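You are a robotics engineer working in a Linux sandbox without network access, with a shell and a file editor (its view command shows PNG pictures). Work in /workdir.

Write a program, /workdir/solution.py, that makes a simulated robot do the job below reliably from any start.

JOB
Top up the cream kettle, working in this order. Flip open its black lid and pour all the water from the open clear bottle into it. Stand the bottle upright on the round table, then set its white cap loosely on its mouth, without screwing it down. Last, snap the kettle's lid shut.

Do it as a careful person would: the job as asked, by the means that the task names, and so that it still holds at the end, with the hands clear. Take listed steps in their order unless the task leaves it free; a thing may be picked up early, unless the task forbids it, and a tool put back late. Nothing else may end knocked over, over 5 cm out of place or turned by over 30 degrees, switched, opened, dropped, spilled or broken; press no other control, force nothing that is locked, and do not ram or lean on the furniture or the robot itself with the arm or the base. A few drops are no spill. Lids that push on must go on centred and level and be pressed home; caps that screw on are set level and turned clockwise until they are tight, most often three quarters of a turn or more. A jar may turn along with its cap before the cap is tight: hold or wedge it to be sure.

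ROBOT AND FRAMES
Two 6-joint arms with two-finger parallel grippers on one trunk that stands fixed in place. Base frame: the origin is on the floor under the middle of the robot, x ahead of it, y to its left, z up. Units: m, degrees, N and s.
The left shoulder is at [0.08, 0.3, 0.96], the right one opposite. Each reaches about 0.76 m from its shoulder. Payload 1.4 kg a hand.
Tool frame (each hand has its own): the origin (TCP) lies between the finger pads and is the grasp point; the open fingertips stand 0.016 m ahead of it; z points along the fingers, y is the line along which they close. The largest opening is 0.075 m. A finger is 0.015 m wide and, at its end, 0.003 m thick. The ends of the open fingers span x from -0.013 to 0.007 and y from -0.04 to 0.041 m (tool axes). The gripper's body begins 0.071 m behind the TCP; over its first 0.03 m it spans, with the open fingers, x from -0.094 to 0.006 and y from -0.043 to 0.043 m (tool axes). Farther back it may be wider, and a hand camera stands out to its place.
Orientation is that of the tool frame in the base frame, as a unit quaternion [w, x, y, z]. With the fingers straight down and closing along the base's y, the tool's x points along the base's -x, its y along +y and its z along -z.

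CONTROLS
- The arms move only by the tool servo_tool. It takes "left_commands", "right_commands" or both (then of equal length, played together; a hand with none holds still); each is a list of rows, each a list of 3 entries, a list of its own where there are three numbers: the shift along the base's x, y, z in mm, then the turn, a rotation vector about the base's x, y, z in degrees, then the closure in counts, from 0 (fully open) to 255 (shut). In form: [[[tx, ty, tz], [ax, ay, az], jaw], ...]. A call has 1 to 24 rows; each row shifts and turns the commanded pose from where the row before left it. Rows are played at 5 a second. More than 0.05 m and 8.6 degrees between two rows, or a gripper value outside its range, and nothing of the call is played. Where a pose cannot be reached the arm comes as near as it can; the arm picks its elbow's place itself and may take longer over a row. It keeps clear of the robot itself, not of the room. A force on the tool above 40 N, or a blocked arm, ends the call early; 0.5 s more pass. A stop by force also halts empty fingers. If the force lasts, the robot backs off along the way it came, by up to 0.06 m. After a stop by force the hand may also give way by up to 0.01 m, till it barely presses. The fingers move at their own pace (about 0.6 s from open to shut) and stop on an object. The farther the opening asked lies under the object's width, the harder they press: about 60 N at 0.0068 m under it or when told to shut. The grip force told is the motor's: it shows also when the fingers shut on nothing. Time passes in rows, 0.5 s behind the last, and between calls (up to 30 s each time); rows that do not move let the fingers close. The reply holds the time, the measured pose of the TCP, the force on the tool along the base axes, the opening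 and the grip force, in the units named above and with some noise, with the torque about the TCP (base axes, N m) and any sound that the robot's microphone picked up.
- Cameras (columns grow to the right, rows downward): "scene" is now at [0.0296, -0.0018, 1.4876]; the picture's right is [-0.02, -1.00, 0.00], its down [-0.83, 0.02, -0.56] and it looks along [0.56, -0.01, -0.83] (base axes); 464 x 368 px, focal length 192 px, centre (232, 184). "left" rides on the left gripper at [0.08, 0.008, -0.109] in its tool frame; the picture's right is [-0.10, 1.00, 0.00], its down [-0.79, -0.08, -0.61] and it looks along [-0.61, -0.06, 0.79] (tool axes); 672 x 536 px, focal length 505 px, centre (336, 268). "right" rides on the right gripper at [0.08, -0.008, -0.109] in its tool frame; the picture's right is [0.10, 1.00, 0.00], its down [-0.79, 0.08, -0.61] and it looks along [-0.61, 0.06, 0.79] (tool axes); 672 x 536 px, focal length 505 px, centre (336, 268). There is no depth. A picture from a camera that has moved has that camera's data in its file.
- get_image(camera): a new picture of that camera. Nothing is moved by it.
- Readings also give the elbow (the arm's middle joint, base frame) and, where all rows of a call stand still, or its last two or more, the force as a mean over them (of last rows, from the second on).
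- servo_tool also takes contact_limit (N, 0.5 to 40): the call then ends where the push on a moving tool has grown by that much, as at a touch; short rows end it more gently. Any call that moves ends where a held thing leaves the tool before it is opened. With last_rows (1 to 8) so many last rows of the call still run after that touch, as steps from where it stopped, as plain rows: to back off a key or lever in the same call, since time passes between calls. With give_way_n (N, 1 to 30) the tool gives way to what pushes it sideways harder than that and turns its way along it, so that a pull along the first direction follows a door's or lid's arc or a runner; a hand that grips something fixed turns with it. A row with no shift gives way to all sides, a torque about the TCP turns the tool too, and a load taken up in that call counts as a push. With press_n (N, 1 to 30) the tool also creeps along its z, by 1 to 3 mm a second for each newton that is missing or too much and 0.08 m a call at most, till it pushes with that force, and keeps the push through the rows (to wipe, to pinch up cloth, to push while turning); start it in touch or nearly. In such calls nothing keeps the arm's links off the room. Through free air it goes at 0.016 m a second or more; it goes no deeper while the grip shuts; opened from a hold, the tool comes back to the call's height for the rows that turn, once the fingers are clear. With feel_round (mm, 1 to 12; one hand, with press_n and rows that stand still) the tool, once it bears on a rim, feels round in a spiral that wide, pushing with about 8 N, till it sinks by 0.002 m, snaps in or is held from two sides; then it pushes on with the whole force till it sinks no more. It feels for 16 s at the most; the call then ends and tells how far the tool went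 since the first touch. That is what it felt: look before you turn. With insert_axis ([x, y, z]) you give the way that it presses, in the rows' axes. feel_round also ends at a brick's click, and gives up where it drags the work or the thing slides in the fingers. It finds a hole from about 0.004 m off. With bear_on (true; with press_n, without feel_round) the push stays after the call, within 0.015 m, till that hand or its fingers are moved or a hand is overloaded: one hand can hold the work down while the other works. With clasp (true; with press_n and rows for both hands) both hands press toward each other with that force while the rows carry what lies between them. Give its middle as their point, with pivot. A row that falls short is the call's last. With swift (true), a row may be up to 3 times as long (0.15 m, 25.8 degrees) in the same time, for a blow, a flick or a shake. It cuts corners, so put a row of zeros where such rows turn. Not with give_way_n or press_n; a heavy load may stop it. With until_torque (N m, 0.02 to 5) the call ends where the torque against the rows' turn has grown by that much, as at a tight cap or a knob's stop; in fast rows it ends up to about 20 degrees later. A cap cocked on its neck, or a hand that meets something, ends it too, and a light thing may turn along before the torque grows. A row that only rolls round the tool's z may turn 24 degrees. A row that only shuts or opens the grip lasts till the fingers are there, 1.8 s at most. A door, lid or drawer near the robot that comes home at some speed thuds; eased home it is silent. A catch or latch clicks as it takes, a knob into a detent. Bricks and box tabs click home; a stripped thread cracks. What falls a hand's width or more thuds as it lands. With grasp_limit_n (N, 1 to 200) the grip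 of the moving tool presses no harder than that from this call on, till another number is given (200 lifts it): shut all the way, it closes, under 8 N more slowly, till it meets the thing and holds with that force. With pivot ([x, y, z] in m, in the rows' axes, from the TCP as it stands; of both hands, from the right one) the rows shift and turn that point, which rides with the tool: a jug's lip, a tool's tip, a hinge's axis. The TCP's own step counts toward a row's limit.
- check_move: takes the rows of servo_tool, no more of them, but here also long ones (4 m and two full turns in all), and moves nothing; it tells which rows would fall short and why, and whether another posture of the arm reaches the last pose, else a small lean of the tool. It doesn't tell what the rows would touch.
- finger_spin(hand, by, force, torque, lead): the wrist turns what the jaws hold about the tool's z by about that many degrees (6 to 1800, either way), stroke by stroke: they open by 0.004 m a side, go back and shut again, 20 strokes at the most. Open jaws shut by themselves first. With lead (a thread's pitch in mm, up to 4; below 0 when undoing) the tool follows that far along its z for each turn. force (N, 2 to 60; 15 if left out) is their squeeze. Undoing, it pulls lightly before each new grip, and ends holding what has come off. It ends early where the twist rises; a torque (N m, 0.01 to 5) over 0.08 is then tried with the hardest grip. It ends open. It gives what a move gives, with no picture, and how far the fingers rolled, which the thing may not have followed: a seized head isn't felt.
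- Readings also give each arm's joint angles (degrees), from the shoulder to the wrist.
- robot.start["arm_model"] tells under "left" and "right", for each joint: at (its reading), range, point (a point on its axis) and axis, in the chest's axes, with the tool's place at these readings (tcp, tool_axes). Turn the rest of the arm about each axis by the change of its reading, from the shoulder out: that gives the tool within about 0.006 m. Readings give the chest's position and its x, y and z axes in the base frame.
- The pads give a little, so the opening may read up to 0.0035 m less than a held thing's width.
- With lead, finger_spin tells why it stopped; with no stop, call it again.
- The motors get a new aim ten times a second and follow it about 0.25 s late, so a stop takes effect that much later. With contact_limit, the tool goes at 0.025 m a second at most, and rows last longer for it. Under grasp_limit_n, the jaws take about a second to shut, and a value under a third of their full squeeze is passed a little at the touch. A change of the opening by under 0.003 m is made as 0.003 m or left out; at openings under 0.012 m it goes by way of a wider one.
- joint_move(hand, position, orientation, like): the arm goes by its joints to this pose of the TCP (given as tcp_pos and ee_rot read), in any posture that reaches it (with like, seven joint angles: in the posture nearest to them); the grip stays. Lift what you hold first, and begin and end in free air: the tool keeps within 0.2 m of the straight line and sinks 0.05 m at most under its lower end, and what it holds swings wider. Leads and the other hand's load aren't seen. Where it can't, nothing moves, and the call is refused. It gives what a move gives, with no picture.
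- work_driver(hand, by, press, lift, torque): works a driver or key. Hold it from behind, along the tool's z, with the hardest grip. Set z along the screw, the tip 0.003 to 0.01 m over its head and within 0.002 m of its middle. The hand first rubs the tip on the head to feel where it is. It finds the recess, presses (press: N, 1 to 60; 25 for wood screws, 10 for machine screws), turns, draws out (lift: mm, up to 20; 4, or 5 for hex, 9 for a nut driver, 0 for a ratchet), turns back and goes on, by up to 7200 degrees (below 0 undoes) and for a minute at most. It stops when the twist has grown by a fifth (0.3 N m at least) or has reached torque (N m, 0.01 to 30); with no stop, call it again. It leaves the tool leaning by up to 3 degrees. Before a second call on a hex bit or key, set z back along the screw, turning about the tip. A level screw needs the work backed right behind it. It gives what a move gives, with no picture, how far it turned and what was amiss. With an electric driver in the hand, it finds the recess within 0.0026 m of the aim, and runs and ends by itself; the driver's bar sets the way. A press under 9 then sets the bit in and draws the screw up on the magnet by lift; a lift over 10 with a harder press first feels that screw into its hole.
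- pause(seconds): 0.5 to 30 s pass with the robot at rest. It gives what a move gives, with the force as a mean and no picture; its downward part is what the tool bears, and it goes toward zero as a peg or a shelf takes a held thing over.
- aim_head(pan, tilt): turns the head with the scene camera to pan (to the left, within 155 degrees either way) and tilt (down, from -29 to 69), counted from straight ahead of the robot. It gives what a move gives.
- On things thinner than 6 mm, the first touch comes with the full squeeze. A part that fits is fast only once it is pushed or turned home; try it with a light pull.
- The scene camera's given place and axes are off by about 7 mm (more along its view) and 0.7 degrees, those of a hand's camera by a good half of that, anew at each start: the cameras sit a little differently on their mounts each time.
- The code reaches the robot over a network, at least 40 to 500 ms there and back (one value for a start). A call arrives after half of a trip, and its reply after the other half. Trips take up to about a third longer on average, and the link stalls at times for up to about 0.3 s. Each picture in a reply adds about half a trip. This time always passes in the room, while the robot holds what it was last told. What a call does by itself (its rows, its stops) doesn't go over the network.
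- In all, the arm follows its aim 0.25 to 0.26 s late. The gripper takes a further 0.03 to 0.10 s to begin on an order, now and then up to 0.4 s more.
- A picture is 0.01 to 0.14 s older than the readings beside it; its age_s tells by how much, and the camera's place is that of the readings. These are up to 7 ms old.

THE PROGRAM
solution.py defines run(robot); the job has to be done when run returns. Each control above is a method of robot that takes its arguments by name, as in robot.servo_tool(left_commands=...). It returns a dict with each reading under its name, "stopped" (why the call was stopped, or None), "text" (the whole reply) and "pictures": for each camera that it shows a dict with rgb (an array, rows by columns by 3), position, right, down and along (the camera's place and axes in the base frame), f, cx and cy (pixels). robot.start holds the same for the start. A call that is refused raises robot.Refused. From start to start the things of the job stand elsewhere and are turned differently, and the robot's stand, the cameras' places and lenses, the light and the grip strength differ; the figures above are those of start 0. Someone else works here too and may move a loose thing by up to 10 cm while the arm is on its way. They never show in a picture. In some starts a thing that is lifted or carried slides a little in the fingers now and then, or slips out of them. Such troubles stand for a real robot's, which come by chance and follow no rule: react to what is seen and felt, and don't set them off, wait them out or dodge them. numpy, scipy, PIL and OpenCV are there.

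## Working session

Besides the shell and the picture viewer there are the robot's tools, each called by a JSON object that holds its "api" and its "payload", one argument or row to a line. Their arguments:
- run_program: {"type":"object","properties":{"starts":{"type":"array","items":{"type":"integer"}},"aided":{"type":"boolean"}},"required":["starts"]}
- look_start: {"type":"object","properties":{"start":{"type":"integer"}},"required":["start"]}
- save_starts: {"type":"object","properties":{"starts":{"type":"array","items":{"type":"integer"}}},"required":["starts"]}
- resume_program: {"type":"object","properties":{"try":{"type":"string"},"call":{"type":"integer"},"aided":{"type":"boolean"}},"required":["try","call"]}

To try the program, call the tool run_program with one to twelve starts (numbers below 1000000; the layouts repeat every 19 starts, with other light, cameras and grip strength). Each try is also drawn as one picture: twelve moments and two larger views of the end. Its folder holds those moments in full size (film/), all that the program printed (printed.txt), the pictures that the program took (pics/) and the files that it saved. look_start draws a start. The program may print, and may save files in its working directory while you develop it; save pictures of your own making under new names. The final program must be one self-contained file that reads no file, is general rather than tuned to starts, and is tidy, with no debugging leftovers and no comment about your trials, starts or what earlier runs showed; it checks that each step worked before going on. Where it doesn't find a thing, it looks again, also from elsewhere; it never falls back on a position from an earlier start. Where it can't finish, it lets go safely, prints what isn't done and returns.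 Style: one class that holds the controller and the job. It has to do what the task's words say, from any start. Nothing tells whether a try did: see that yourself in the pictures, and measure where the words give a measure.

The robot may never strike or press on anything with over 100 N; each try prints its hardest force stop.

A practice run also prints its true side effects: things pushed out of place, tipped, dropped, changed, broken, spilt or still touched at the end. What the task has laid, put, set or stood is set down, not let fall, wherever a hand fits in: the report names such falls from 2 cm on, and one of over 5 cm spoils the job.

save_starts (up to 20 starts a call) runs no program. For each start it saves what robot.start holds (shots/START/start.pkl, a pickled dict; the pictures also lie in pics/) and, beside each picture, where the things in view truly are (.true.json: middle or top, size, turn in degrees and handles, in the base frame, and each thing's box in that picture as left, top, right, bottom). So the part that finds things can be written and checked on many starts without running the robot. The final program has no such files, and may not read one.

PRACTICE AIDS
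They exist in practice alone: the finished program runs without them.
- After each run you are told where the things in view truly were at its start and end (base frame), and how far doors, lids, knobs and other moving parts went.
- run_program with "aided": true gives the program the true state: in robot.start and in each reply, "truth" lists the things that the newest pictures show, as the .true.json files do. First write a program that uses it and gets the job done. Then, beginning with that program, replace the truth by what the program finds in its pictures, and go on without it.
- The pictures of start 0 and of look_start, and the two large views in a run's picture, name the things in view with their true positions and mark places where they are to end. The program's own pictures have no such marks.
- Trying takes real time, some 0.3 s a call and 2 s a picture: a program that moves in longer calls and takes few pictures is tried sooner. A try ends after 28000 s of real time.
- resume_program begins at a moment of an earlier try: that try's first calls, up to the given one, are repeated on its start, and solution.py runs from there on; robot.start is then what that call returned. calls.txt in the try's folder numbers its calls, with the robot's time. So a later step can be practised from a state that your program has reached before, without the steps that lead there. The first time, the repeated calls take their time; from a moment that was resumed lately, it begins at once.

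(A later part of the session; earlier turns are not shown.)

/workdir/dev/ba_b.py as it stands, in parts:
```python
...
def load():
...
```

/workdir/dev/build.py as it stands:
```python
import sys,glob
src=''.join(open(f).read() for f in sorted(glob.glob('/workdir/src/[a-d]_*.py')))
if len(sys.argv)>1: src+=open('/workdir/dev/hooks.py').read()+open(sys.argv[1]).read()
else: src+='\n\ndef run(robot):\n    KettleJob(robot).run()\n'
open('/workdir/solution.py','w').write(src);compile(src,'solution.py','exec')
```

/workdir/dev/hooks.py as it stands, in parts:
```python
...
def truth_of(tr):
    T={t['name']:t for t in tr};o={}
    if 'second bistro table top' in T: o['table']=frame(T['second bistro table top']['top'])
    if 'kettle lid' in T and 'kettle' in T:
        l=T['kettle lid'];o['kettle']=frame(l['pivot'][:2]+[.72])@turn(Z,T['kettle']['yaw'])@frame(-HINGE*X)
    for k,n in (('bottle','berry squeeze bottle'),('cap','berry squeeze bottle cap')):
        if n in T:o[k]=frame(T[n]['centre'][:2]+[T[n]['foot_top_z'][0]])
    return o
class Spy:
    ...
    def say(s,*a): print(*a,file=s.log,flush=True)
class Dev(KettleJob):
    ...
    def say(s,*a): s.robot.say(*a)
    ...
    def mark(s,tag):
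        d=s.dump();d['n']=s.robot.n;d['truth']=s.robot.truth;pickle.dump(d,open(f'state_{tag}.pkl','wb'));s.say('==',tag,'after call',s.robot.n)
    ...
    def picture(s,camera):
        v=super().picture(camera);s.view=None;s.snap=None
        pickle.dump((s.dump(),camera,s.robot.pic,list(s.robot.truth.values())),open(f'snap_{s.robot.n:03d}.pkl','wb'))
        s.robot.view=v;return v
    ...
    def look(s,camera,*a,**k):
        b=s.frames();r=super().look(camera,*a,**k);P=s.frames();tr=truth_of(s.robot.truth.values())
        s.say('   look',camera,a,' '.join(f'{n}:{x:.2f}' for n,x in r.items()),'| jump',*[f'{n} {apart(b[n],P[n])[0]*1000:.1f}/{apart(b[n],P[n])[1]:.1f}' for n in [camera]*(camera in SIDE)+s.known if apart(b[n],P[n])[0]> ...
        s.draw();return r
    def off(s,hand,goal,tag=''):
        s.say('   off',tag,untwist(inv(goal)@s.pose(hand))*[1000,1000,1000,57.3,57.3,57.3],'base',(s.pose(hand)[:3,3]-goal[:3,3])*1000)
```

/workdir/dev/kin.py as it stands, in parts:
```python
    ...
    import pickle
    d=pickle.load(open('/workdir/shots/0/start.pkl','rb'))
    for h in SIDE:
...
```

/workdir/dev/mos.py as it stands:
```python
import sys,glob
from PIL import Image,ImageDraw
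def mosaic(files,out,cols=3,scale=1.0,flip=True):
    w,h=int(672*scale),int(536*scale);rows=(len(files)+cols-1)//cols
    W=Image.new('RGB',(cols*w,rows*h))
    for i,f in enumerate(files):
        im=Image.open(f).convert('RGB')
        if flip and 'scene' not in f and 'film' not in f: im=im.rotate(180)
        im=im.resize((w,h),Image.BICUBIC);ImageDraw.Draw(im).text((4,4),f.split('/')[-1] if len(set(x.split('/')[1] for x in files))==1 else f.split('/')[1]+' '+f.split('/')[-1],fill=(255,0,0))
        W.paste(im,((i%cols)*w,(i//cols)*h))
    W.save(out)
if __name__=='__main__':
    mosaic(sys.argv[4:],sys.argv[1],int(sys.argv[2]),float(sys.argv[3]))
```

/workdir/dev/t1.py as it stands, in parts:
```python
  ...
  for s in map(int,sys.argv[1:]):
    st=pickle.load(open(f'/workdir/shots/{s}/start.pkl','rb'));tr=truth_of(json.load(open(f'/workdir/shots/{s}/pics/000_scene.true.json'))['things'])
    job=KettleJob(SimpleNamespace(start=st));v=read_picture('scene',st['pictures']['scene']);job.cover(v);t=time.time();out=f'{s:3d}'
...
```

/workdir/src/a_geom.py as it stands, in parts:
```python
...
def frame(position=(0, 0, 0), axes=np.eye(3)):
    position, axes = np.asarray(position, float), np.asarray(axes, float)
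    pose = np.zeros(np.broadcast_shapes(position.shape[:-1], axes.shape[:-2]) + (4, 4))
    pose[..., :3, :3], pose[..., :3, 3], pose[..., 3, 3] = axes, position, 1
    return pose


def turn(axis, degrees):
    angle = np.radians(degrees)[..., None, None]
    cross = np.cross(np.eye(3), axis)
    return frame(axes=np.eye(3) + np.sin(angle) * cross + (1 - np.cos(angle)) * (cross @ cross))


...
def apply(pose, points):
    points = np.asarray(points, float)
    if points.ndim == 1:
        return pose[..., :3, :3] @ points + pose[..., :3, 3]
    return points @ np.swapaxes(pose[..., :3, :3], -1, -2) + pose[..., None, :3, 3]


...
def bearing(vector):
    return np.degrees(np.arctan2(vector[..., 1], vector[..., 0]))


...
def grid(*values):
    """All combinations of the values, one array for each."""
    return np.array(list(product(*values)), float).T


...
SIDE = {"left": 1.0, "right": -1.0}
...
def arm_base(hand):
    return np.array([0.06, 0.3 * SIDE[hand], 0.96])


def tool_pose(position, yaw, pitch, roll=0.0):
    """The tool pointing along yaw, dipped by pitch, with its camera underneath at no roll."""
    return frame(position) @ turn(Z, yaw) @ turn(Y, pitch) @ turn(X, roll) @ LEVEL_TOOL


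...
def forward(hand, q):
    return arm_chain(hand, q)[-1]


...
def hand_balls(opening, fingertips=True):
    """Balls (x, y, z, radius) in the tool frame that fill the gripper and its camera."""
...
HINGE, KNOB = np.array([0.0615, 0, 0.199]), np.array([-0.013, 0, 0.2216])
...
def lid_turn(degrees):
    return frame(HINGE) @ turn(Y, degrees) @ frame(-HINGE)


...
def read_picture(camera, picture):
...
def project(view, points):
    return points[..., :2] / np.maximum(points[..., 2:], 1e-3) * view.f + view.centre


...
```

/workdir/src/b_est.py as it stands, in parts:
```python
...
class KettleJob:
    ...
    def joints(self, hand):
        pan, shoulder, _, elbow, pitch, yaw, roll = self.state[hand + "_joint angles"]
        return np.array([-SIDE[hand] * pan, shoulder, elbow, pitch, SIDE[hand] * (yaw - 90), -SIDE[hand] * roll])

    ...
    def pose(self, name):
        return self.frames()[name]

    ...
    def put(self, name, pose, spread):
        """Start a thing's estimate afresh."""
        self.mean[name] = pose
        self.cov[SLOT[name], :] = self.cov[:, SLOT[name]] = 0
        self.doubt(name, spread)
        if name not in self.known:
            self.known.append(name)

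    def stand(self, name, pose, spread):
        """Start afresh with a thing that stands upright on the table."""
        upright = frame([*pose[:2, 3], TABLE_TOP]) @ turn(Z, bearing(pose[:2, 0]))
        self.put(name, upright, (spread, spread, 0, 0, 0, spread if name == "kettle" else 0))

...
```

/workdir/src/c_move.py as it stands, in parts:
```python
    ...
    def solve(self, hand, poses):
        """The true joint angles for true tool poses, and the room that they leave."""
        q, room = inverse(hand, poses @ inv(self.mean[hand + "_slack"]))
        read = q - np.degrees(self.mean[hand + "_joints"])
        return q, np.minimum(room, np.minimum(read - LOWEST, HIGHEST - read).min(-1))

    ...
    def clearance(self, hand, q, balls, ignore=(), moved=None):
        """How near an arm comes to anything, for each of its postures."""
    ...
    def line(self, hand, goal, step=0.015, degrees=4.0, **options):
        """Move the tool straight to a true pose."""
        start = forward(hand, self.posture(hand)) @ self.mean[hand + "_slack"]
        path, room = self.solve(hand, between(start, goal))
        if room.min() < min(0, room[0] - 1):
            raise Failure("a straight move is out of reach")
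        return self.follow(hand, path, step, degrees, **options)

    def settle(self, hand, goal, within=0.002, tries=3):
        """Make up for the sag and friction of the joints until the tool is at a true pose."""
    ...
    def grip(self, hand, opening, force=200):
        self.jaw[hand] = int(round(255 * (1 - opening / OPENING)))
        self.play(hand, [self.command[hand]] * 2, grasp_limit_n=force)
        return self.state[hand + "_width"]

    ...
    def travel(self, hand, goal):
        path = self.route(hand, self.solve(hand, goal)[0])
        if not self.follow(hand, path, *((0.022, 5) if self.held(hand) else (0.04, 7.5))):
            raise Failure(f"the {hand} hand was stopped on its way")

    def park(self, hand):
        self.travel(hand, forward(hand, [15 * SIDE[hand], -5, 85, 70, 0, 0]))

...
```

```bash
cd /workdir && cat runs/008_start0/trace.txt | grep -v " pic " | cut -c1-200; ls runs/008_start0/pics | head -40; python3 dev/mos.py pics/m.png 4 0.7 $(ls runs/008_start0/pics/*left.png | head -12)
```

```text
#25 t38.4 servo_tool left n2 p[0.516 0.16  0.948] F[-3.   0.7  0.4] T[ 0.08  0.01 -0.02] w0.0231 g12.9   
#26 t41.0 servo_tool left n10 p[0.543 0.154 0.989] F[-8.3  3.  -3.7] T[-0.05  0.08 -0.02] w0.0231 g13.2   
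   off 45 [10.29   2.572  2.274 -0.605  1.961  0.008] base [-7.101  4.496 -6.858]
held 36.8 [0.56, 0.148, 0.818]
#28 t43.0 servo_tool left n2 p[0.549 0.152 0.99 ] F[-5.8  1.2 -1.6] T[ 0.05 -0.01  0.02] w0.0748 g0.1  click heard: click
free -0.0 [0.56, 0.148, 0.818]
#30 t45.0 servo_tool left n6 p[0.508 0.162 0.956] F[ 7.3 -0.9  1.9] T[ 0.05  0.06 -0.02] w0.0748 g0.1   
#31 t46.4 servo_tool left n4 p[0.516 0.16  0.95 ] F[0.8 0.1 2.6] T[0.06 0.05 0.04] w0.0748 g0.1   
#32 t47.4 servo_tool left n2 p[0.515 0.159 0.949] F[-2.5  2.1 -0.1] T[-0.02  0.    0.01] w0.0748 g0.1   
#33 t48.4 servo_tool left n2 p[0.515 0.159 0.949] F[1.3 0.  0.9] T[-0.03 -0.01  0.  ] w0.0748 g0.1   
#34 t49.3 servo_tool left n2 p[0.514 0.157 0.947] F[ 3.8 -0.5  1.8] T[ 0.03 -0.01 -0.06] w0.0748 g0.1   
#35 t53.9 servo_tool left n2 p[0.512 0.159 0.945] F[ 2.5 -1.1  1.2] T[-0.02  0.1   0.03] w0.0233 g14.8   
#36 t56.9 servo_tool left n12 p[0.534 0.152 0.984] F[-11.2   3.5  -3.8] T[-0.16  0.31 -0.02] w0.0235 g15.8   
   off 55 [33.013 -0.365  2.048 -0.238  7.136  0.281] base [-27.353   6.73  -17.341]
held 30.7 [0.561, 0.148, 0.818]
#38 t58.5 servo_tool left n2 p[0.557 0.145 0.996] F[-3.1  1.7 -1.6] T[ 0.02  0.06 -0.04] w0.075 g0.1  click heard: click
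free -0.0 [0.56, 0.149, 0.818]
#40 t60.7 servo_tool left n7 p[0.501 0.159 0.958] F[ 7.4 -1.4  1.9] T[ 0.02  0.09 -0.01] w0.075 g0.1   
#41 t62.1 servo_tool left n4 p[0.51  0.155 0.952] F[-1.6  1.1  1.2] T[-0.03  0.03 -0.06] w0.075 g0.0   
#42 t63.1 servo_tool left n2 p[0.51  0.157 0.945] F[-5.   1.  -0.6] T[0.   0.04 0.  ] w0.075 g0.0   
#43 t64.3 servo_tool left n3 p[0.514 0.155 0.95 ] F[-4.7  1.9 -2.7] T[-0.02 -0.05 -0.01] w0.075 g0.1   
#44 t65.3 servo_tool left n2 p[0.515 0.157 0.95 ] F[ 1.1 -0.8  1.3] T[0.01 0.04 0.06] w0.075 g0.1   
#45 t69.8 servo_tool left n2 p[0.516 0.16  0.95 ] F[ 6.3 -2.5  1.9] T[0.12 0.08 0.05] w0.0231 g15.8   
#46 t73.0 servo_tool left n13 p[0.568 0.148 1.002] F[-5.3  2.1 -0.8] T[ 0.04  0.04 -0.03] w0.0231 g15.9   
   off 65 [ 8.345  4.326 -1.916 -0.78   0.671  0.167] base [-6.899  6.273 -2.251]
held 57.8 [0.56, 0.149, 0.818]
#48 t74.6 servo_tool left n2 p[0.572 0.145 1.004] F[-2.   0.5 -0.3] T[ 0.03 -0.04  0.02] w0.0748 g0.1  click heard: click
free -0.0 [0.56, 0.149, 0.818]
#50 t77.0 servo_tool left n8 p[0.507 0.163 0.96 ] F[ 5.9 -2.   2.2] T[ 0.03  0.07 -0.02] w0.0748 g0.1   
#51 t78.4 servo_tool left n4 p[0.516 0.16  0.954] F[-2.   0.8  1.2] T[0.03 0.03 0.01] w0.0748 g0.1   
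#52 t79.5 servo_tool left n3 p[0.516 0.159 0.95 ] F[-0.3  0.9  1. ] T[ 0.05  0.01 -0.03] w0.0748 g0.0   
#53 t80.5 servo_tool left n2 p[0.514 0.157 0.948] F[ 0.8 -0.4  1. ] T[ 0.    0.   -0.02] w0.0748 g0.0   
#54 t81.5 servo_tool left n2 p[0.513 0.157 0.948] F[ 4.2 -0.8  2.1] T[ 0.02  0.01 -0.08] w0.0748 g0.1   
#55 t86.3 servo_tool left n2 p[0.514 0.158 0.948] F[ 0.9 -0.8  0.4] T[0.03 0.01 0.02] w0.0233 g14.6   
#56 t89.7 servo_tool left n14 p[0.567 0.146 1.   ] F[-9.3  2.6 -1.1] T[-0.06  0.02  0.  ] w0.0231 g14.4   
   off 75 [21.328  2.342 -5.618 -0.871  0.667 -0.183] base [-20.171   7.691  -5.087]
held 59.3 [0.559, 0.149, 0.818]
#58 t91.2 servo_tool left n2 p[0.572 0.143 0.996] F[-2.9  1.1 -0.9] T[ 0.05 -0.03  0.02] w0.075 g0.0  click heard: click
free -0.0 [0.559, 0.149, 0.818]
#60 t93.6 servo_tool left n8 p[0.504 0.161 0.959] F[ 5.6 -1.4  1.4] T[ 0.07  0.02 -0.03] w0.075 g0.0   
#61 t95.0 servo_tool left n4 p[0.512 0.158 0.953] F[ 1.5 -1.   2.9] T[0.12 0.1  0.04] w0.075 g0.1   
#62 t95.9 servo_tool left n2 p[0.513 0.157 0.947] F[-2.1  0.1  0.8] T[0.05 0.05 0.01] w0.075 g0.1   
#63 t96.9 servo_tool left n2 p[0.513 0.156 0.948] F[-6.1  2.8 -2.2] T[ 0.03 -0.06 -0.03] w0.075 g0.2   
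#64 t97.9 servo_tool left n2 p[0.515 0.156 0.948] F[-0.7 -0.2  0. ] T[ 0.02  0.02 -0.01] w0.075 g0.1   
#65 t102.5 servo_tool left n2 p[0.515 0.158 0.946] F[-3.2  1.2 -0.3] T[-0.03  0.03  0.04] w0.0231 g15.3   
#66 t106.1 servo_tool left n15 p[0.574 0.145 1.   ] F[-5.8  1.8  0.3] T[0.01 0.08 0.01] w0.0231 g15.8   
   off 85 [26.783  2.67  -9.801 -0.749 -0.628  0.078] base [-26.647   9.732  -3.965]
held 63.3 [0.559, 0.149, 0.818]
#68 t107.6 servo_tool left n2 p[0.577 0.142 0.997] F[-0.4  0.8  0.9] T[0.06 0.02 0.04] w0.075 g0.1  click heard: click
free -0.0 [0.559, 0.149, 0.818]
#70 t110.0 servo_tool left n8 p[0.507 0.16  0.961] F[ 9.9 -3.   2.2] T[0.06 0.04 0.02] w0.075 g0.1   
#71 t111.3 servo_tool left n4 p[0.515 0.157 0.956] F[-2.7  1.2  0.5] T[0.06 0.09 0.  ] w0.075 g0.0   
#72 t112.5 servo_tool left n3 p[0.514 0.157 0.95 ] F[-0.3  0.1  0.7] T[0.06 0.   0.  ] w0.075 g0.1   
later -0.0 [0.559, 0.149, 0.818]
#74 t117.3 servo_tool left n7 p[0.482 0.166 0.995] F[ 0.7 -0.2 -1.4] T[-0.01 -0.05  0.  ] w0.075 g0.1   
back -0.0 [0.559, 0.149, 0.818]
   look left () table:0.79 kettle:0.64 lid:0.92 bottle:0.67 | jump left 1.9/0.3 | err kettle[ 2. -2.  0.] bottle[-0. -2.  0.] cap[-2. -2.  0.] lid 0.1 -0.0
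#77 t120.1 servo_tool left n9 p[0.362 0.378 1.089] F[3.1 0.  3.2] T[ 0.04 -0.08  0.01] w0.075 g0.2   
   look left () table:0.83 kettle:0.74 lid:1.05 | jump left 1.5/0.6 kettle 1.1/0.2 | err kettle[ 0. -3.  0.] bottle[-1. -2.  0.] cap[-2. -3.  0.] lid 0.1 -0.0
   look scene () table:0.91 kettle:0.77 lid:0.88 bottle:0.68 cap:0.40 | jump cap 109.1/179.7 | err kettle[ 1. -3.  0.] bottle[-1. -3.  0.] cap[63. 85.  0.] lid 0.1 -0.0
== open after call 79
031_left.json
031_left.png
035_left.json
035_left.png
037_left.json
037_left.png
047_left.json
047_left.png
049_left.json
049_left.png
059_left.json
059_left.png
061_left.json
061_left.png
071_left.json
071_left.png
073_left.json
073_left.png
084_left.json
084_left.png
086_left.json
086_left.png
092_left.json
092_left.png
095_left.json
095_left.png
096_left.json
096_left.png
098_left.json
098_left.png
099_scene.json
099_scene.png
```

View /workdir/pics/m.png

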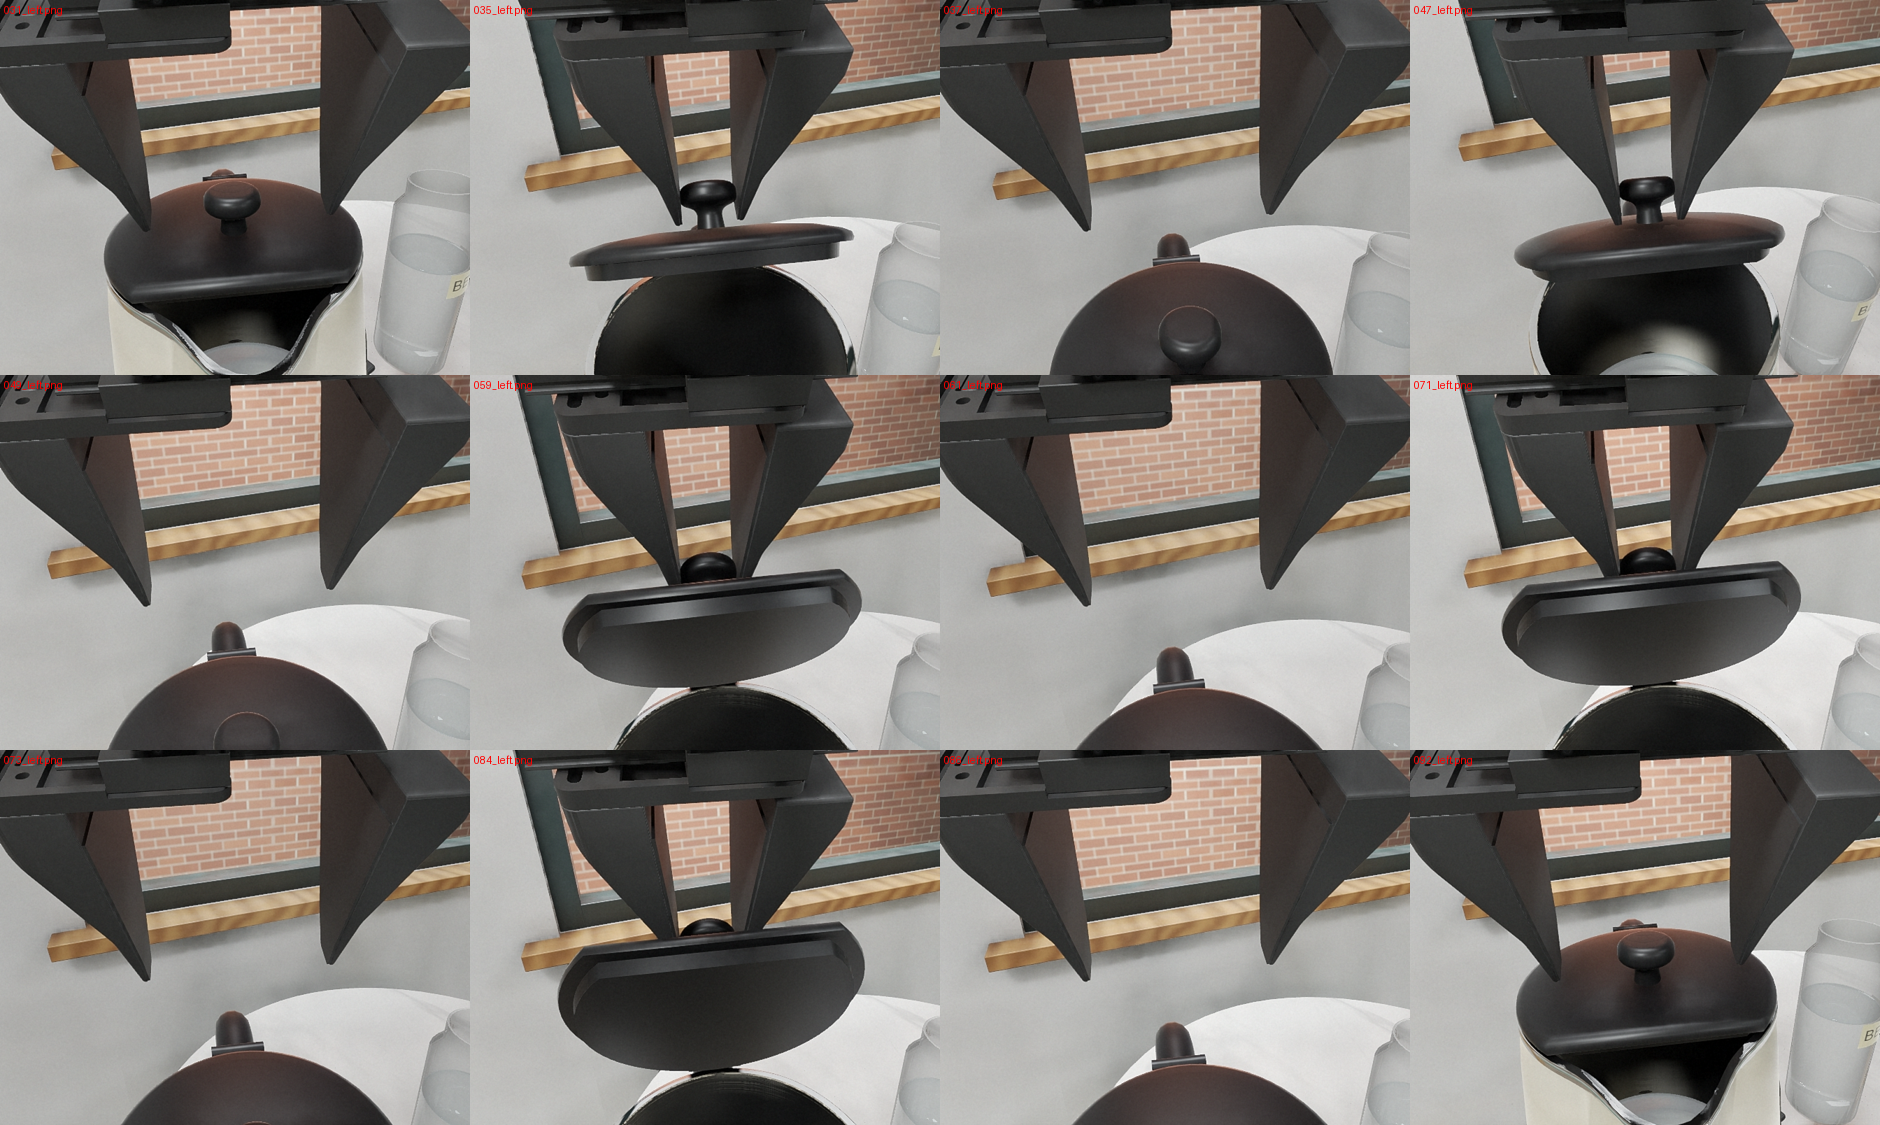

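```bash
cd /workdir && cat > dev/sim.py <<'EOF'
import sys,glob,json,pickle,time
exec(''.join(open(f).read() for f in sorted(glob.glob('/workdir/src/[a-d]_*.py')))+open('/workdir/dev/hooks.py').read())
def layout(s):
    return truth_of(json.load(open(f'/workdir/shots/{s}/pics/000_scene.true.json'))['things'])
ST=pickle.load(open('/workdir/shots/0/start.pkl','rb'))
def place(job,h,q):
    P=forward(h,q);job.read[h]=job.command[h]=P;s=SIDE[h]
    job.state=dict(job.state);job.state[h+'_joint angles']=[-s*q[0],q[1],0,q[2],q[3],90+s*q[4],-s*q[5]]
def make(tr,cls=None):
    job=(cls or KettleJob)(SimpleNamespace(start=ST))
    for n in ('table','kettle','bottle','cap'):
        if n in tr: job.stand(n,tr[n],1)
    job.put('lid',np.eye(4),[0]*6)
    for h in SIDE: place(job,h,np.array([15*SIDE[h],-5,85,70,0,0.]))
    return job
EOF
cat > dev/p1.py <<'EOF'
from sim import *
def plan(job,h):
    K=job.pose('kettle');knob=apply(K,KNOB)
    yaw,pitch=grid(np.arange(-75,76,5),np.arange(10,66,5))
    G=tool_pose(knob,bearing(knob-arm_base(h))+yaw,pitch)@frame((0.001,0,-0.007))
    A=np.arange(0,93,11.5);L=K@lid_turn(A)
    P=(L@inv(K))[None]@G[:,None]
    back=frame(L[-2][:3,2]*0.015)@P[:,-2]@frame((0,0,-.07))
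    P=np.concatenate([(G@frame((0,0,-.07)))[:,None],P,back[:,None]],1);L=np.concatenate([L[:1],L,L[-2:-1]])
    q,room=job.solve(h,P);room=room.min(1);ok=np.flatnonzero(room>3)
    if not len(ok): return -99,
    gap=job.clearance(h,q[ok],hand_balls(.05)[np.abs(hand_balls(.05)[:,2])>.03],('knob',),{'lid':L}).min(1)
    sc=np.minimum(room[ok]/20,1)+np.minimum(gap/.015,1)*2-pitch[ok]/200;i=sc.argmax()
    return round(sc[i],2),yaw[ok][i],pitch[ok][i],round(room[ok][i]),round(gap[i]*1000),len(ok)
for s in range(19):
    tr=layout(s);job=make(tr);t=time.time()
    print(s,tr['kettle'][:2,3],round(bearing(tr['kettle'][:2,0])),'B',tr['bottle'][:2,3],*[f"{h} {tuple(map(float,plan(job,h)))}" for h in SIDE],'%.2f'%(time.time()-t))
rng=np.random.default_rng(0);res=[]
for i in range(300):
    tr={'table':frame((.6,0,.72)),'kettle':frame((rng.uniform(.44,.72),rng.uniform(-.05,.24),.72))@turn(Z,rng.uniform(-180,180))};job=make(tr)
    r=max(plan(job,h) for h in SIDE);res.append(r[0])
    if r[0]<2.3: print(tr['kettle'][:2,3],round(bearing(tr['kettle'][:2,0])),tuple(map(float,r)))
EOF
cd dev && python3 p1.py
```

```text
0 [0.53  0.156] -14 B [ 0.57  -0.023] left (-99.0,) right (-99.0,) 0.01
1 [0.552 0.067] 74 B [ 0.668 -0.191] left (2.95, 10.0, 10.0, 20.0, 17.0, 132.0) right (-99.0,) 0.05
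2 [0.506 0.125] 93 B [ 0.606 -0.153] left (2.95, 40.0, 10.0, 21.0, 17.0, 106.0) right (-99.0,) 0.04
3 [0.677 0.08 ] 101 B [ 0.714 -0.067] left (2.95, 30.0, 10.0, 24.0, 16.0, 37.0) right (-99.0,) 0.02
4 [0.477 0.116] -118 B [ 0.462 -0.149] left (2.95, -40.0, 10.0, 22.0, 18.0, 118.0) right (-99.0,) 0.05
5 [0.55  0.129] 73 B [ 0.538 -0.138] left (2.95, 5.0, 10.0, 25.0, 17.0, 120.0) right (-99.0,) 0.04
6 [0.492 0.013] 27 B [ 0.598 -0.184] left (2.95, -15.0, 10.0, 23.0, 17.0, 26.0) right (-99.0,) 0.02
7 [0.491 0.056] 16 B [ 0.609 -0.19 ] left (2.44, -30.0, 10.0, 10.0, 17.0, 3.0) right (-99.0,) 0.01
8 [0.684 0.157] -92 B [0.528 0.024] left (2.95, -15.0, 10.0, 23.0, 17.0, 43.0) right (-99.0,) 0.02
9 [0.482 0.11 ] 50 B [ 0.584 -0.083] left (2.95, 20.0, 10.0, 22.0, 18.0, 68.0) right (-99.0,) 0.03
10 [0.571 0.158] 67 B [ 0.559 -0.043] left (2.95, -5.0, 10.0, 27.0, 17.0, 84.0) right (-99.0,) 0.03
11 [0.612 0.053] -66 B [ 0.43  -0.082] left (-99.0,) right (2.95, -45.0, 10.0, 26.0, 18.0, 76.0) 0.03
12 [0.599 0.182] -34 B [ 0.728 -0.192] left (-99.0,) right (-99.0,) 0.01
13 [0.651 0.028] 16 B [ 0.415 -0.26 ] left (-99.0,) right (-99.0,) 0.01
14 [0.542 0.117] 139 B [ 0.454 -0.062] left (-99.0,) right (2.95, 40.0, 10.0, 31.0, 18.0, 90.0) 0.04
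15 [0.641 0.084] -79 B [0.487 0.008] left (1.75, 30.0, 10.0, 4.0, 12.0, 2.0) right (2.95, -35.0, 10.0, 24.0, 17.0, 31.0) 0.02
16 [0.546 0.205] 5 B [0.544 0.052] left (-99.0,) right (-99.0,) 0.01
17 [0.553 0.087] -86 B [ 0.721 -0.138] left (2.95, -5.0, 10.0, 21.0, 18.0, 26.0) right (2.95, -45.0, 10.0, 21.0, 17.0, 42.0) 0.03
18 [0.529 0.138] 102 B [ 0.582 -0.02 ] left (2.93, 45.0, 10.0, 20.0, 17.0, 89.0) right (-99.0,) 0.04
[0.61  0.162] 16 (-99.0,)
[0.702 0.187] -179 (-99.0,)
[0.489 0.2  ] 15 (-99.0,)
[0.715 0.149] 54 (-99.0,)
[0.689 0.016] 44 (-99.0,)
[0.563 0.227] 0 (-99.0,)
[0.7   0.231] -175 (-99.0,)
[0.682 0.235] 165 (-99.0,)
[0.521 0.12 ] 19 (-99.0,)
[0.709 0.057] 19 (-99.0,)
[0.687 0.098] -56 (2.13, 5.0, 10.0, 4.0, 16.0, 2.0)
[0.551 0.214] 22 (-99.0,)
[0.602 0.006] 9 (-99.0,)
[0.714 0.121] -65 (-99.0,)
[ 0.643 -0.025] -38 (-99.0,)
[0.666 0.092] 176 (-99.0,)
[0.718 0.177] -5 (-99.0,)
[0.541 0.071] 15 (-99.0,)
[0.637 0.188] 173 (-99.0,)
[0.676 0.073] 173 (-99.0,)
[0.691 0.119] -166 (2.27, -55.0, 10.0, 6.0, 16.0, 2.0)
[0.589 0.186] 179 (-99.0,)
[0.651 0.077] 32 (-99.0,)
[0.493 0.2  ] 23 (-99.0,)
[0.704 0.008] 4 (-99.0,)
[0.67 0.12] -8 (-99.0,)
[0.679 0.188] -39 (-99.0,)
[ 0.65  -0.025] -27 (-99.0,)
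[0.641 0.234] 27 (-99.0,)
[0.689 0.133] -52 (-99.0,)
[0.488 0.117] 13 (-99.0,)
[0.589 0.194] -5 (-99.0,)
[0.543 0.117] 23 (-99.0,)
[0.686 0.209] -163 (2.27, -60.0, 10.0, 6.0, 16.0, 1.0)
[0.541 0.117] 10 (-99.0,)
[0.712 0.21 ] 166 (-99.0,)
[0.563 0.174] 0 (-99.0,)
[0.641 0.091] 180 (-99.0,)
[0.683 0.042] 3 (-99.0,)
[0.519 0.162] 25 (-99.0,)
[0.692 0.08 ] -34 (-99.0,)
[0.7   0.071] -41 (-99.0,)
[0.572 0.21 ] -15 (-99.0,)
[0.624 0.149] 31 (-99.0,)
[0.529 0.059] -2 (-99.0,)
[0.558 0.229] -15 (-99.0,)
[0.509 0.16 ] -9 (-99.0,)
[0.681 0.208] 4 (-99.0,)
[0.652 0.076] 174 (2.24, 40.0, 10.0, 6.0, 16.0, 1.0)
[0.56  0.193] -175 (2.24, 40.0, 10.0, 6.0, 16.0, 1.0)
[0.641 0.066] 0 (-99.0,)
[0.571 0.191] 9 (-99.0,)
[0.708 0.158] 148 (-99.0,)
[ 0.679 -0.011] 6 (-99.0,)
[0.551 0.179] -13 (-99.0,)
[0.645 0.114] 172 (2.12, 35.0, 10.0, 3.0, 16.0, 1.0)
[0.557 0.236] -30 (-99.0,)
[0.718 0.217] -76 (2.1, 25.0, 10.0, 3.0, 16.0, 1.0)
[0.703 0.052] -25 (-99.0,)
[0.554 0.202] -22 (-99.0,)
[0.687 0.117] -27 (-99.0,)
[0.691 0.016] -168 (-99.0,)
[0.694 0.168] -2 (-99.0,)
[0.688 0.206] 18 (-99.0,)
[0.69  0.199] 12 (-99.0,)
[0.631 0.194] 28 (-99.0,)
[0.543 0.194] 2 (-99.0,)
```

```bash
cd /workdir/dev && cat > snap.py <<'EOF'
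from sim import *
class Off(KettleJob):
    def __init__(s,path):
        d,s.cam,s.pic,s.truth=pickle.load(open(path,'rb'));s.__dict__.update(d)
        s.robot=SimpleNamespace(get_image=lambda camera:{'pictures':{camera:s.pic}})
def rectify(job,T,xs,ys):
    """sample the picture on the plane z=0 of frame T"""
    v=read_picture(job.cam,job.pic);C=job.pose(job.cam+'_camera')
    P=np.stack(np.meshgrid(xs,ys),-1);P=np.concatenate([P,0*P[...,:1]],-1)
    u=project(v,apply(inv(C)@T,P.reshape(-1,3))).reshape(len(ys),len(xs),2).astype(np.float32)
    im=cv2.remap(np.array(job.pic['rgb'],np.uint8),u,None,cv2.INTER_CUBIC)
    im=(255*(im/255.)**.6).astype(np.uint8)
    for i,x in enumerate(xs):
        if abs(x*100-round(x*100))<1e-6: im[::3,i]=(255,0,0) if round(x*100)%5==0 else (0,160,255)
    for i,x in enumerate(ys):
        if abs(x*100-round(x*100))<1e-6: im[i,::3]=(255,0,0) if round(x*100)%5==0 else (0,160,255)
    return im
def save(ims,out,cols,k=1.):
    ims=list(ims)+[ims[0]*0]*(-len(ims)%cols);W=np.vstack([np.hstack(ims[i:i+cols]) for i in range(0,len(ims),cols)]);cv2.imwrite(out,cv2.resize(W[...,::-1],None,fx=k,fy=k,interpolation=cv2.INTER_AREA))
EOF
python3 - <<'EOF'
from snap import *
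ims=[];xs=np.arange(-500,400)*2e-4;ys=np.arange(350,-350,-1)*2e-4
for n in (16,21):
    j=Off(f'/workdir/runs/006_start0/snap_{n:03d}.pkl');j.look(j.cam);ims.append(rectify(j,j.pose('kettle')@frame(.196*Z),xs,ys))
j=Off(f'/workdir/runs/006_start0/snap_007.pkl');j.look(j.cam);ims.append(rectify(j,j.pose('kettle')@frame(.2*Z)@turn(X,90),xs,ys))
j=Off(f'/workdir/runs/006_start0/snap_014.pkl');j.look(j.cam);ims.append(rectify(j,j.pose('kettle')@frame(.196*Z),xs,ys))
save(ims,'/workdir/pics/m.png',2)
EOF
```

```text
(no output)
```

View /workdir/pics/m.png

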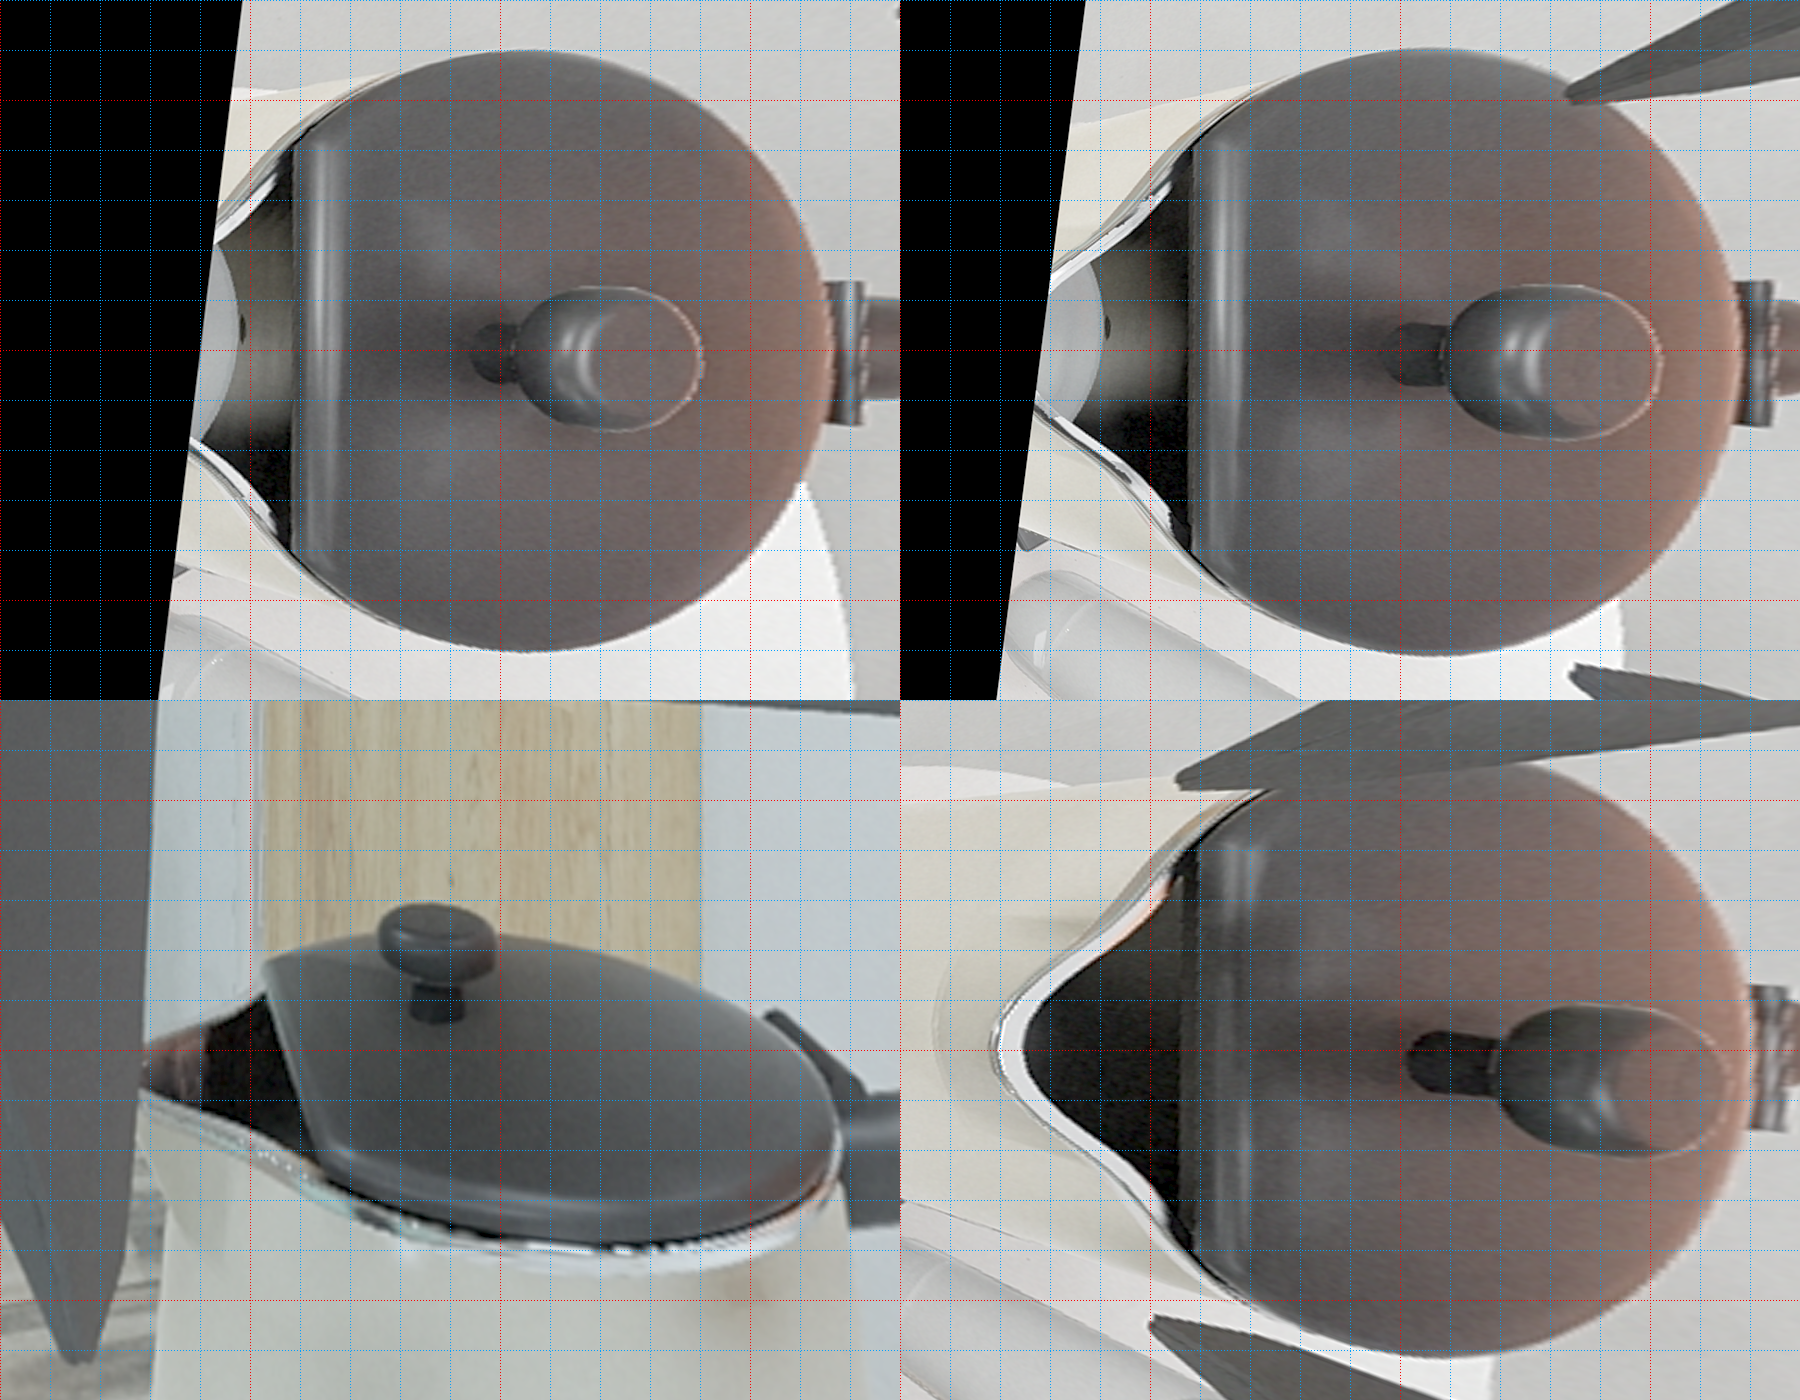

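```bash
cd /workdir && cat > dev/x3.py <<'EOF'

def run(robot):
    j=Dev(robot,'006_start0/state_knob');h='left'
    K=j.pose('kettle');yaw=bearing(K[:2,0])
    def now(tag,c='right'): j.picture(c);j.say(tag,j.robot.truth['kettle lid']['now'],j.robot.truth['kettle']['centre'],'tip',apply(inv(K)@j.pose(h),(0,0,.016))*1000)
    def tip(p,a=0,pitch=32): return tool_pose(apply(K@lid_turn(a),p),yaw,pitch)@frame((0,0,-.016))
    j.line(h,j.pose(h)@frame((0,0,-.07)));j.grip(h,0)
    j.travel(h,tip((-.06,0,.24)));j.look(h);K=j.pose('kettle')
    g=aim=tool_pose(apply(K,(-.03,-.1,.25)),50,40);j.travel('right',g);j.look('right')
    g=tip((-.052,0,.205));j.line(h,g);j.settle(h,g);j.off(h,g);j.look(h);K=j.pose('kettle');now('above')
    j.mark('above')
    g=tip((-.046,0,.185));j.line(h,g,.006);j.off(h,g);now('down');j.settle(h,g,tries=1);now('down')
    g=tip((-.028,0,.182));j.line(h,g,.006);j.off(h,g);now('in')
    for a in (5,10,15,25,40,60,75,85,92):
        g=tip((-.024+min(a,40)/40*.012,0,.186),a,32-min(a,40)/40*15);j.line(h,g,.008);j.off(h,g);now(a)
    j.line(h,j.pose(h)@frame((0,0,-.08)));now('back');robot.pause(seconds=2);now('later')
    j.put('lid',turn(Y,j.robot.truth['kettle lid']['now']),[0,0,0,0,3,0]);j.grip(h,.075);j.look(h);j.look('right')
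    j.park(h);j.look(h);j.mark('open')
EOF
python3 dev/build.py dev/x3.py
```

```text
(no output)
```

{"api": "resume_program", "payload": {
  "try": "006_start0",
  "call": 24,
  "aided": true
}}

```text
start 0: the program ran to its end; ended at 79 s after 44 calls; force stops 0; side effects: none; picture: runs/009_start0/film.png
truly, at the start (base frame, m): kettle lid middle [0.533, 0.156, 0.919], turned to -0.0 degrees (shut 0.0, open 82.0); berry squeeze bottle middle [0.57, -0.023, 0.807], turned -56.0 degrees; kettle middle [0.56, 0.148, 0.818], turned -14.0 degrees; second bistro table top top [0.58, -0.05, 0.72], turned 0.0 degrees; berry squeeze bottle cap middle [0.42, -0.086, 0.745], turned 0.0 degrees; kettle switch middle [0.56, 0.049, 0.742], turned to -0.0 degrees (shut 0.0, open 14.0)
truly, at the end (base frame, m): kettle lid middle [0.554, 0.15, 0.919], turned to -0.0 degrees (shut 0.0, open 82.0); berry squeeze bottle middle [0.57, -0.023, 0.807], turned -56.0 degrees; kettle middle [0.581, 0.143, 0.818], turned -14.0 degrees; second bistro table top top [0.58, -0.05, 0.72], turned 0.0 degrees; berry squeeze bottle cap middle [0.42, -0.086, 0.745], turned 0.0 degrees; kettle switch middle [0.58, 0.043, 0.742], turned to 0.0 degrees (shut 0.0, open 14.0)
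truly, parts that move: kettle lid turns from 0 (shut) to 82 (open) degrees: -0 at the start, -0 to 0.1 on the way, -0 at the end; kettle switch turns from 0 (shut) to 14 (open) degrees: -0 at the start, -0 to -0 on the way, 0 at the end
```

```bash
cd /workdir && cat runs/009_start0/trace.txt | grep -v " pic " | cut -c1-200; python3 dev/mos.py pics/m.png 4 0.7 $(ls runs/009_start0/pics/*right.png | head -12)
```

```text
#25 t36.0 servo_tool left n7 p[0.484 0.168 0.996] F[ 3.2 -1.2 -0.6] T[ 0.03 -0.03 -0.04] w0.075 g0.1   
#26 t37.4 servo_tool left n2 p[0.484 0.168 0.998] F[ 2.5 -0.8  0.1] T[ 0.01  0.02 -0.01] w0.0 g41.1   
#27 t39.5 servo_tool left n7 p[0.464 0.174 0.962] F[ 6.7 -2.4  0.6] T[0.04 0.15 0.  ] w0.0 g41.1   
   look left () kettle:0.67 lid:0.51 bottle:0.73 | jump left 3.3/0.4 | err kettle[ 0. -2.  0.] bottle[-0. -2.  0.] cap[-1. -2.  0.] lid 0.0 -0.0
#29 t43.6 servo_tool right n15 p[0.475 0.064 0.973] F[-6.4 -6.6 -2.6] T[ 0.07  0.02 -0.06] w0.075 g0.1   
   look right () kettle:0.85 lid:0.67 | jump right 2.4/0.3 | err kettle[-0. -3.  0.] bottle[-1. -2.  0.] cap[-2. -2.  0.] lid 0.0 -0.0
#31 t45.5 servo_tool left n5 p[0.471 0.171 0.933] F[-3.   1.1  2.2] T[0.03 0.11 0.05] w0.0 g40.8   
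#32 t46.5 servo_tool left n2 p[0.471 0.172 0.933] F[ 4.  -1.   0.5] T[-0.05  0.07  0.03] w0.0 g41.8   
#33 t47.5 servo_tool left n2 p[0.47  0.172 0.936] F[ 3.9 -2.  -0.6] T[0.   0.01 0.01] w0.0 g41.1   
   off  [-0.05  -0.66   0.763  0.152 -0.258 -0.021] base [ 0.489 -0.806 -0.362]
   look left () kettle:0.75 lid:0.67 bottle:0.69 | jump left 2.4/0.2 | err kettle[-0. -3.  0.] bottle[-1. -3.  0.] cap[-2. -3.  0.] lid 0.0 -0.0
above -0.0 [0.56, 0.148, 0.818] tip [-51.678   0.422 202.509]
== above after call 35
#36 t50.0 servo_tool left n6 p[0.476 0.171 0.928] F[-3.2  0.6  3.9] T[ 0.    0.17 -0.03] w0.0 g40.6   
   off  [-9.199  0.817 -4.986  0.132 -1.552 -0.208] base [ 0.829  0.631 10.444]
down -0.0 [0.56, 0.148, 0.818] tip [-45.128   0.78  195.814]
#38 t51.5 servo_tool left n4 p[0.477 0.169 0.928] F[-8.3  3.6  6.7] T[-0.05  0.11 -0.09] w0.0 g41.1   
down -0.0 [0.562, 0.148, 0.818] tip [-43.068  -0.611 195.473]
#40 t53.5 servo_tool left n6 p[0.496 0.163 0.927] F[-12.5   4.6   6.2] T[-0.07 -0.05 -0.03] w0.0 g41.7   
   off  [-12.769  -1.267  -3.346  -0.084  -2.487   0.005] base [ 3.492 -2.202 12.602]
in -0.0 [0.581, 0.143, 0.818] tip [-23.716  -1.247 195.198]
#42 t55.0 servo_tool left n4 p[0.496 0.164 0.928] F[-7.2  2.5  4.7] T[-0.05 -0.05 -0.01] w0.0 g41.4   
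   off  [-1.743 -0.479 -1.354 -0.323 -0.589  0.022] base [-0.406 -0.39   2.187]
5 -0.0 [0.581, 0.143, 0.818] tip [-23.529  -0.388 195.701]
#44 t56.4 servo_tool left n3 p[0.496 0.165 0.928] F[ 2.  -1.9  3.6] T[0.02 0.1  0.06] w0.0 g41.1   
   off  [ 4.362  0.132  0.669 -0.239  0.702  0.038] base [-1.397  0.494 -4.159]
10 -0.0 [0.581, 0.143, 0.818] tip [-23.574   0.2   196.192]
#46 t57.7 servo_tool left n3 p[0.496 0.165 0.928] F[ 0.9 -2.1  2.2] T[0.04 0.09 0.07] w0.0 g41.0   
   off  [10.75   0.543  1.57  -0.308  1.804  0.019] base [ -3.129   1.362 -10.328]
15 -0.0 [0.581, 0.143, 0.818] tip [-23.705   0.632 196.632]
#48 t59.3 servo_tool left n4 p[0.496 0.165 0.929] F[-1.2  0.6 -1.3] T[-0.05 -0.05  0.  ] w0.0 g41.3   
   off  [23.559  0.257  0.693 -0.262  3.677  0.23 ] base [ -8.096   2.339 -22.013]
25 0.1 [0.581, 0.143, 0.818] tip [-23.534   0.339 197.235]
#50 t61.0 servo_tool left n5 p[0.505 0.162 0.946] F[-2.4 -0.1 -0.1] T[-0.02  0.11  0.01] w0.0 g41.5   
   off  [21.284 -0.323 -2.74  -0.051  3.635  0.366] base [ -8.647   1.881 -19.552]
40 -0.0 [0.581, 0.143, 0.818] tip [-12.331  -0.299 215.773]
#52 t63.0 servo_tool left n6 p[0.525 0.156 0.977] F[-5.9  0.6  0. ] T[-0.04 -0.06  0.06] w0.0 g41.4   
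   off  [ 9.177 -0.764 -1.909 -0.095  0.956  0.156] base [-4.557  0.378 -8.218]
60 -0.0 [0.581, 0.143, 0.818] tip [  8.903  -0.734 247.68 ]
#54 t64.8 servo_tool left n5 p[0.542 0.152 0.987] F[-7.8  1.4 -1.9] T[-0.06 -0.09  0.04] w0.0 g41.4   
   off  [ 9.348 -0.684 -0.899 -0.173  1.049  0.22 ] base [-3.65   0.229 -8.677]
75 -0.0 [0.581, 0.143, 0.818] tip [ 26.238  -0.632 257.675]
#56 t66.3 servo_tool left n4 p[0.554 0.148 0.991] F[-5.3  1.2 -0.6] T[-0.08 -0.08  0.08] w0.0 g41.1   
   off  [10.069 -1.384 -0.554 -0.092  0.937  0.155] base [-3.708 -0.479 -9.467]
85 -0.0 [0.581, 0.143, 0.818] tip [ 38.59   -1.356 261.37 ]
#58 t67.9 servo_tool left n4 p[0.562 0.146 0.993] F[-3.8  1.2 -1.9] T[-0.04 -0.07  0.03] w0.0 g41.9   
   off  [ 9.95  -1.141 -0.785 -0.109  0.923  0.157] base [-3.829 -0.197 -9.286]
92 -0.0 [0.581, 0.143, 0.818] tip [ 47.335  -1.107 263.377]
#60 t70.2 servo_tool left n8 p[0.489 0.166 1.006] F[ 4.4 -1.4 -0.7] T[-0.04 -0.04 -0.06] w0.0 g41.5   
back -0.0 [0.581, 0.143, 0.818] tip [-28.873   0.068 277.653]
later -0.0 [0.581, 0.143, 0.818] tip [-28.873   0.068 277.653]
#63 t74.9 servo_tool left n2 p[0.488 0.17  1.004] F[ 2.5  0.2 -0.3] T[0.02 0.   0.03] w0.075 g0.0   
   look left ()  | jump left 1.1/0.1 | err kettle[-20.   3.   0.] bottle[-1. -3.  0.] cap[-2. -3.  0.] lid 0.0 -0.0
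   look right ()  | jump right 1.5/0.1 | err kettle[-20.   3.   0.] bottle[-1. -3.  0.] cap[-2. -3.  0.] lid 0.0 -0.0
#66 t78.5 servo_tool left n10 p[0.361 0.381 1.081] F[ 0.2 -0.7 -2.4] T[-0.01 -0.06  0.01] w0.075 g0.0   
   look left () table:0.78 kettle:0.82 lid:0.50 | jump left 7.0/0.6 table 2.4/0.0 kettle 2.2/0.2 lid 27.7/7.4 bottle 2.3/0.0 cap 2.8/0.0 | err kettle[-21.   5.   0.] bottle[-2. -1.  0.] cap[-3. -0.  0
== open after call 67
```

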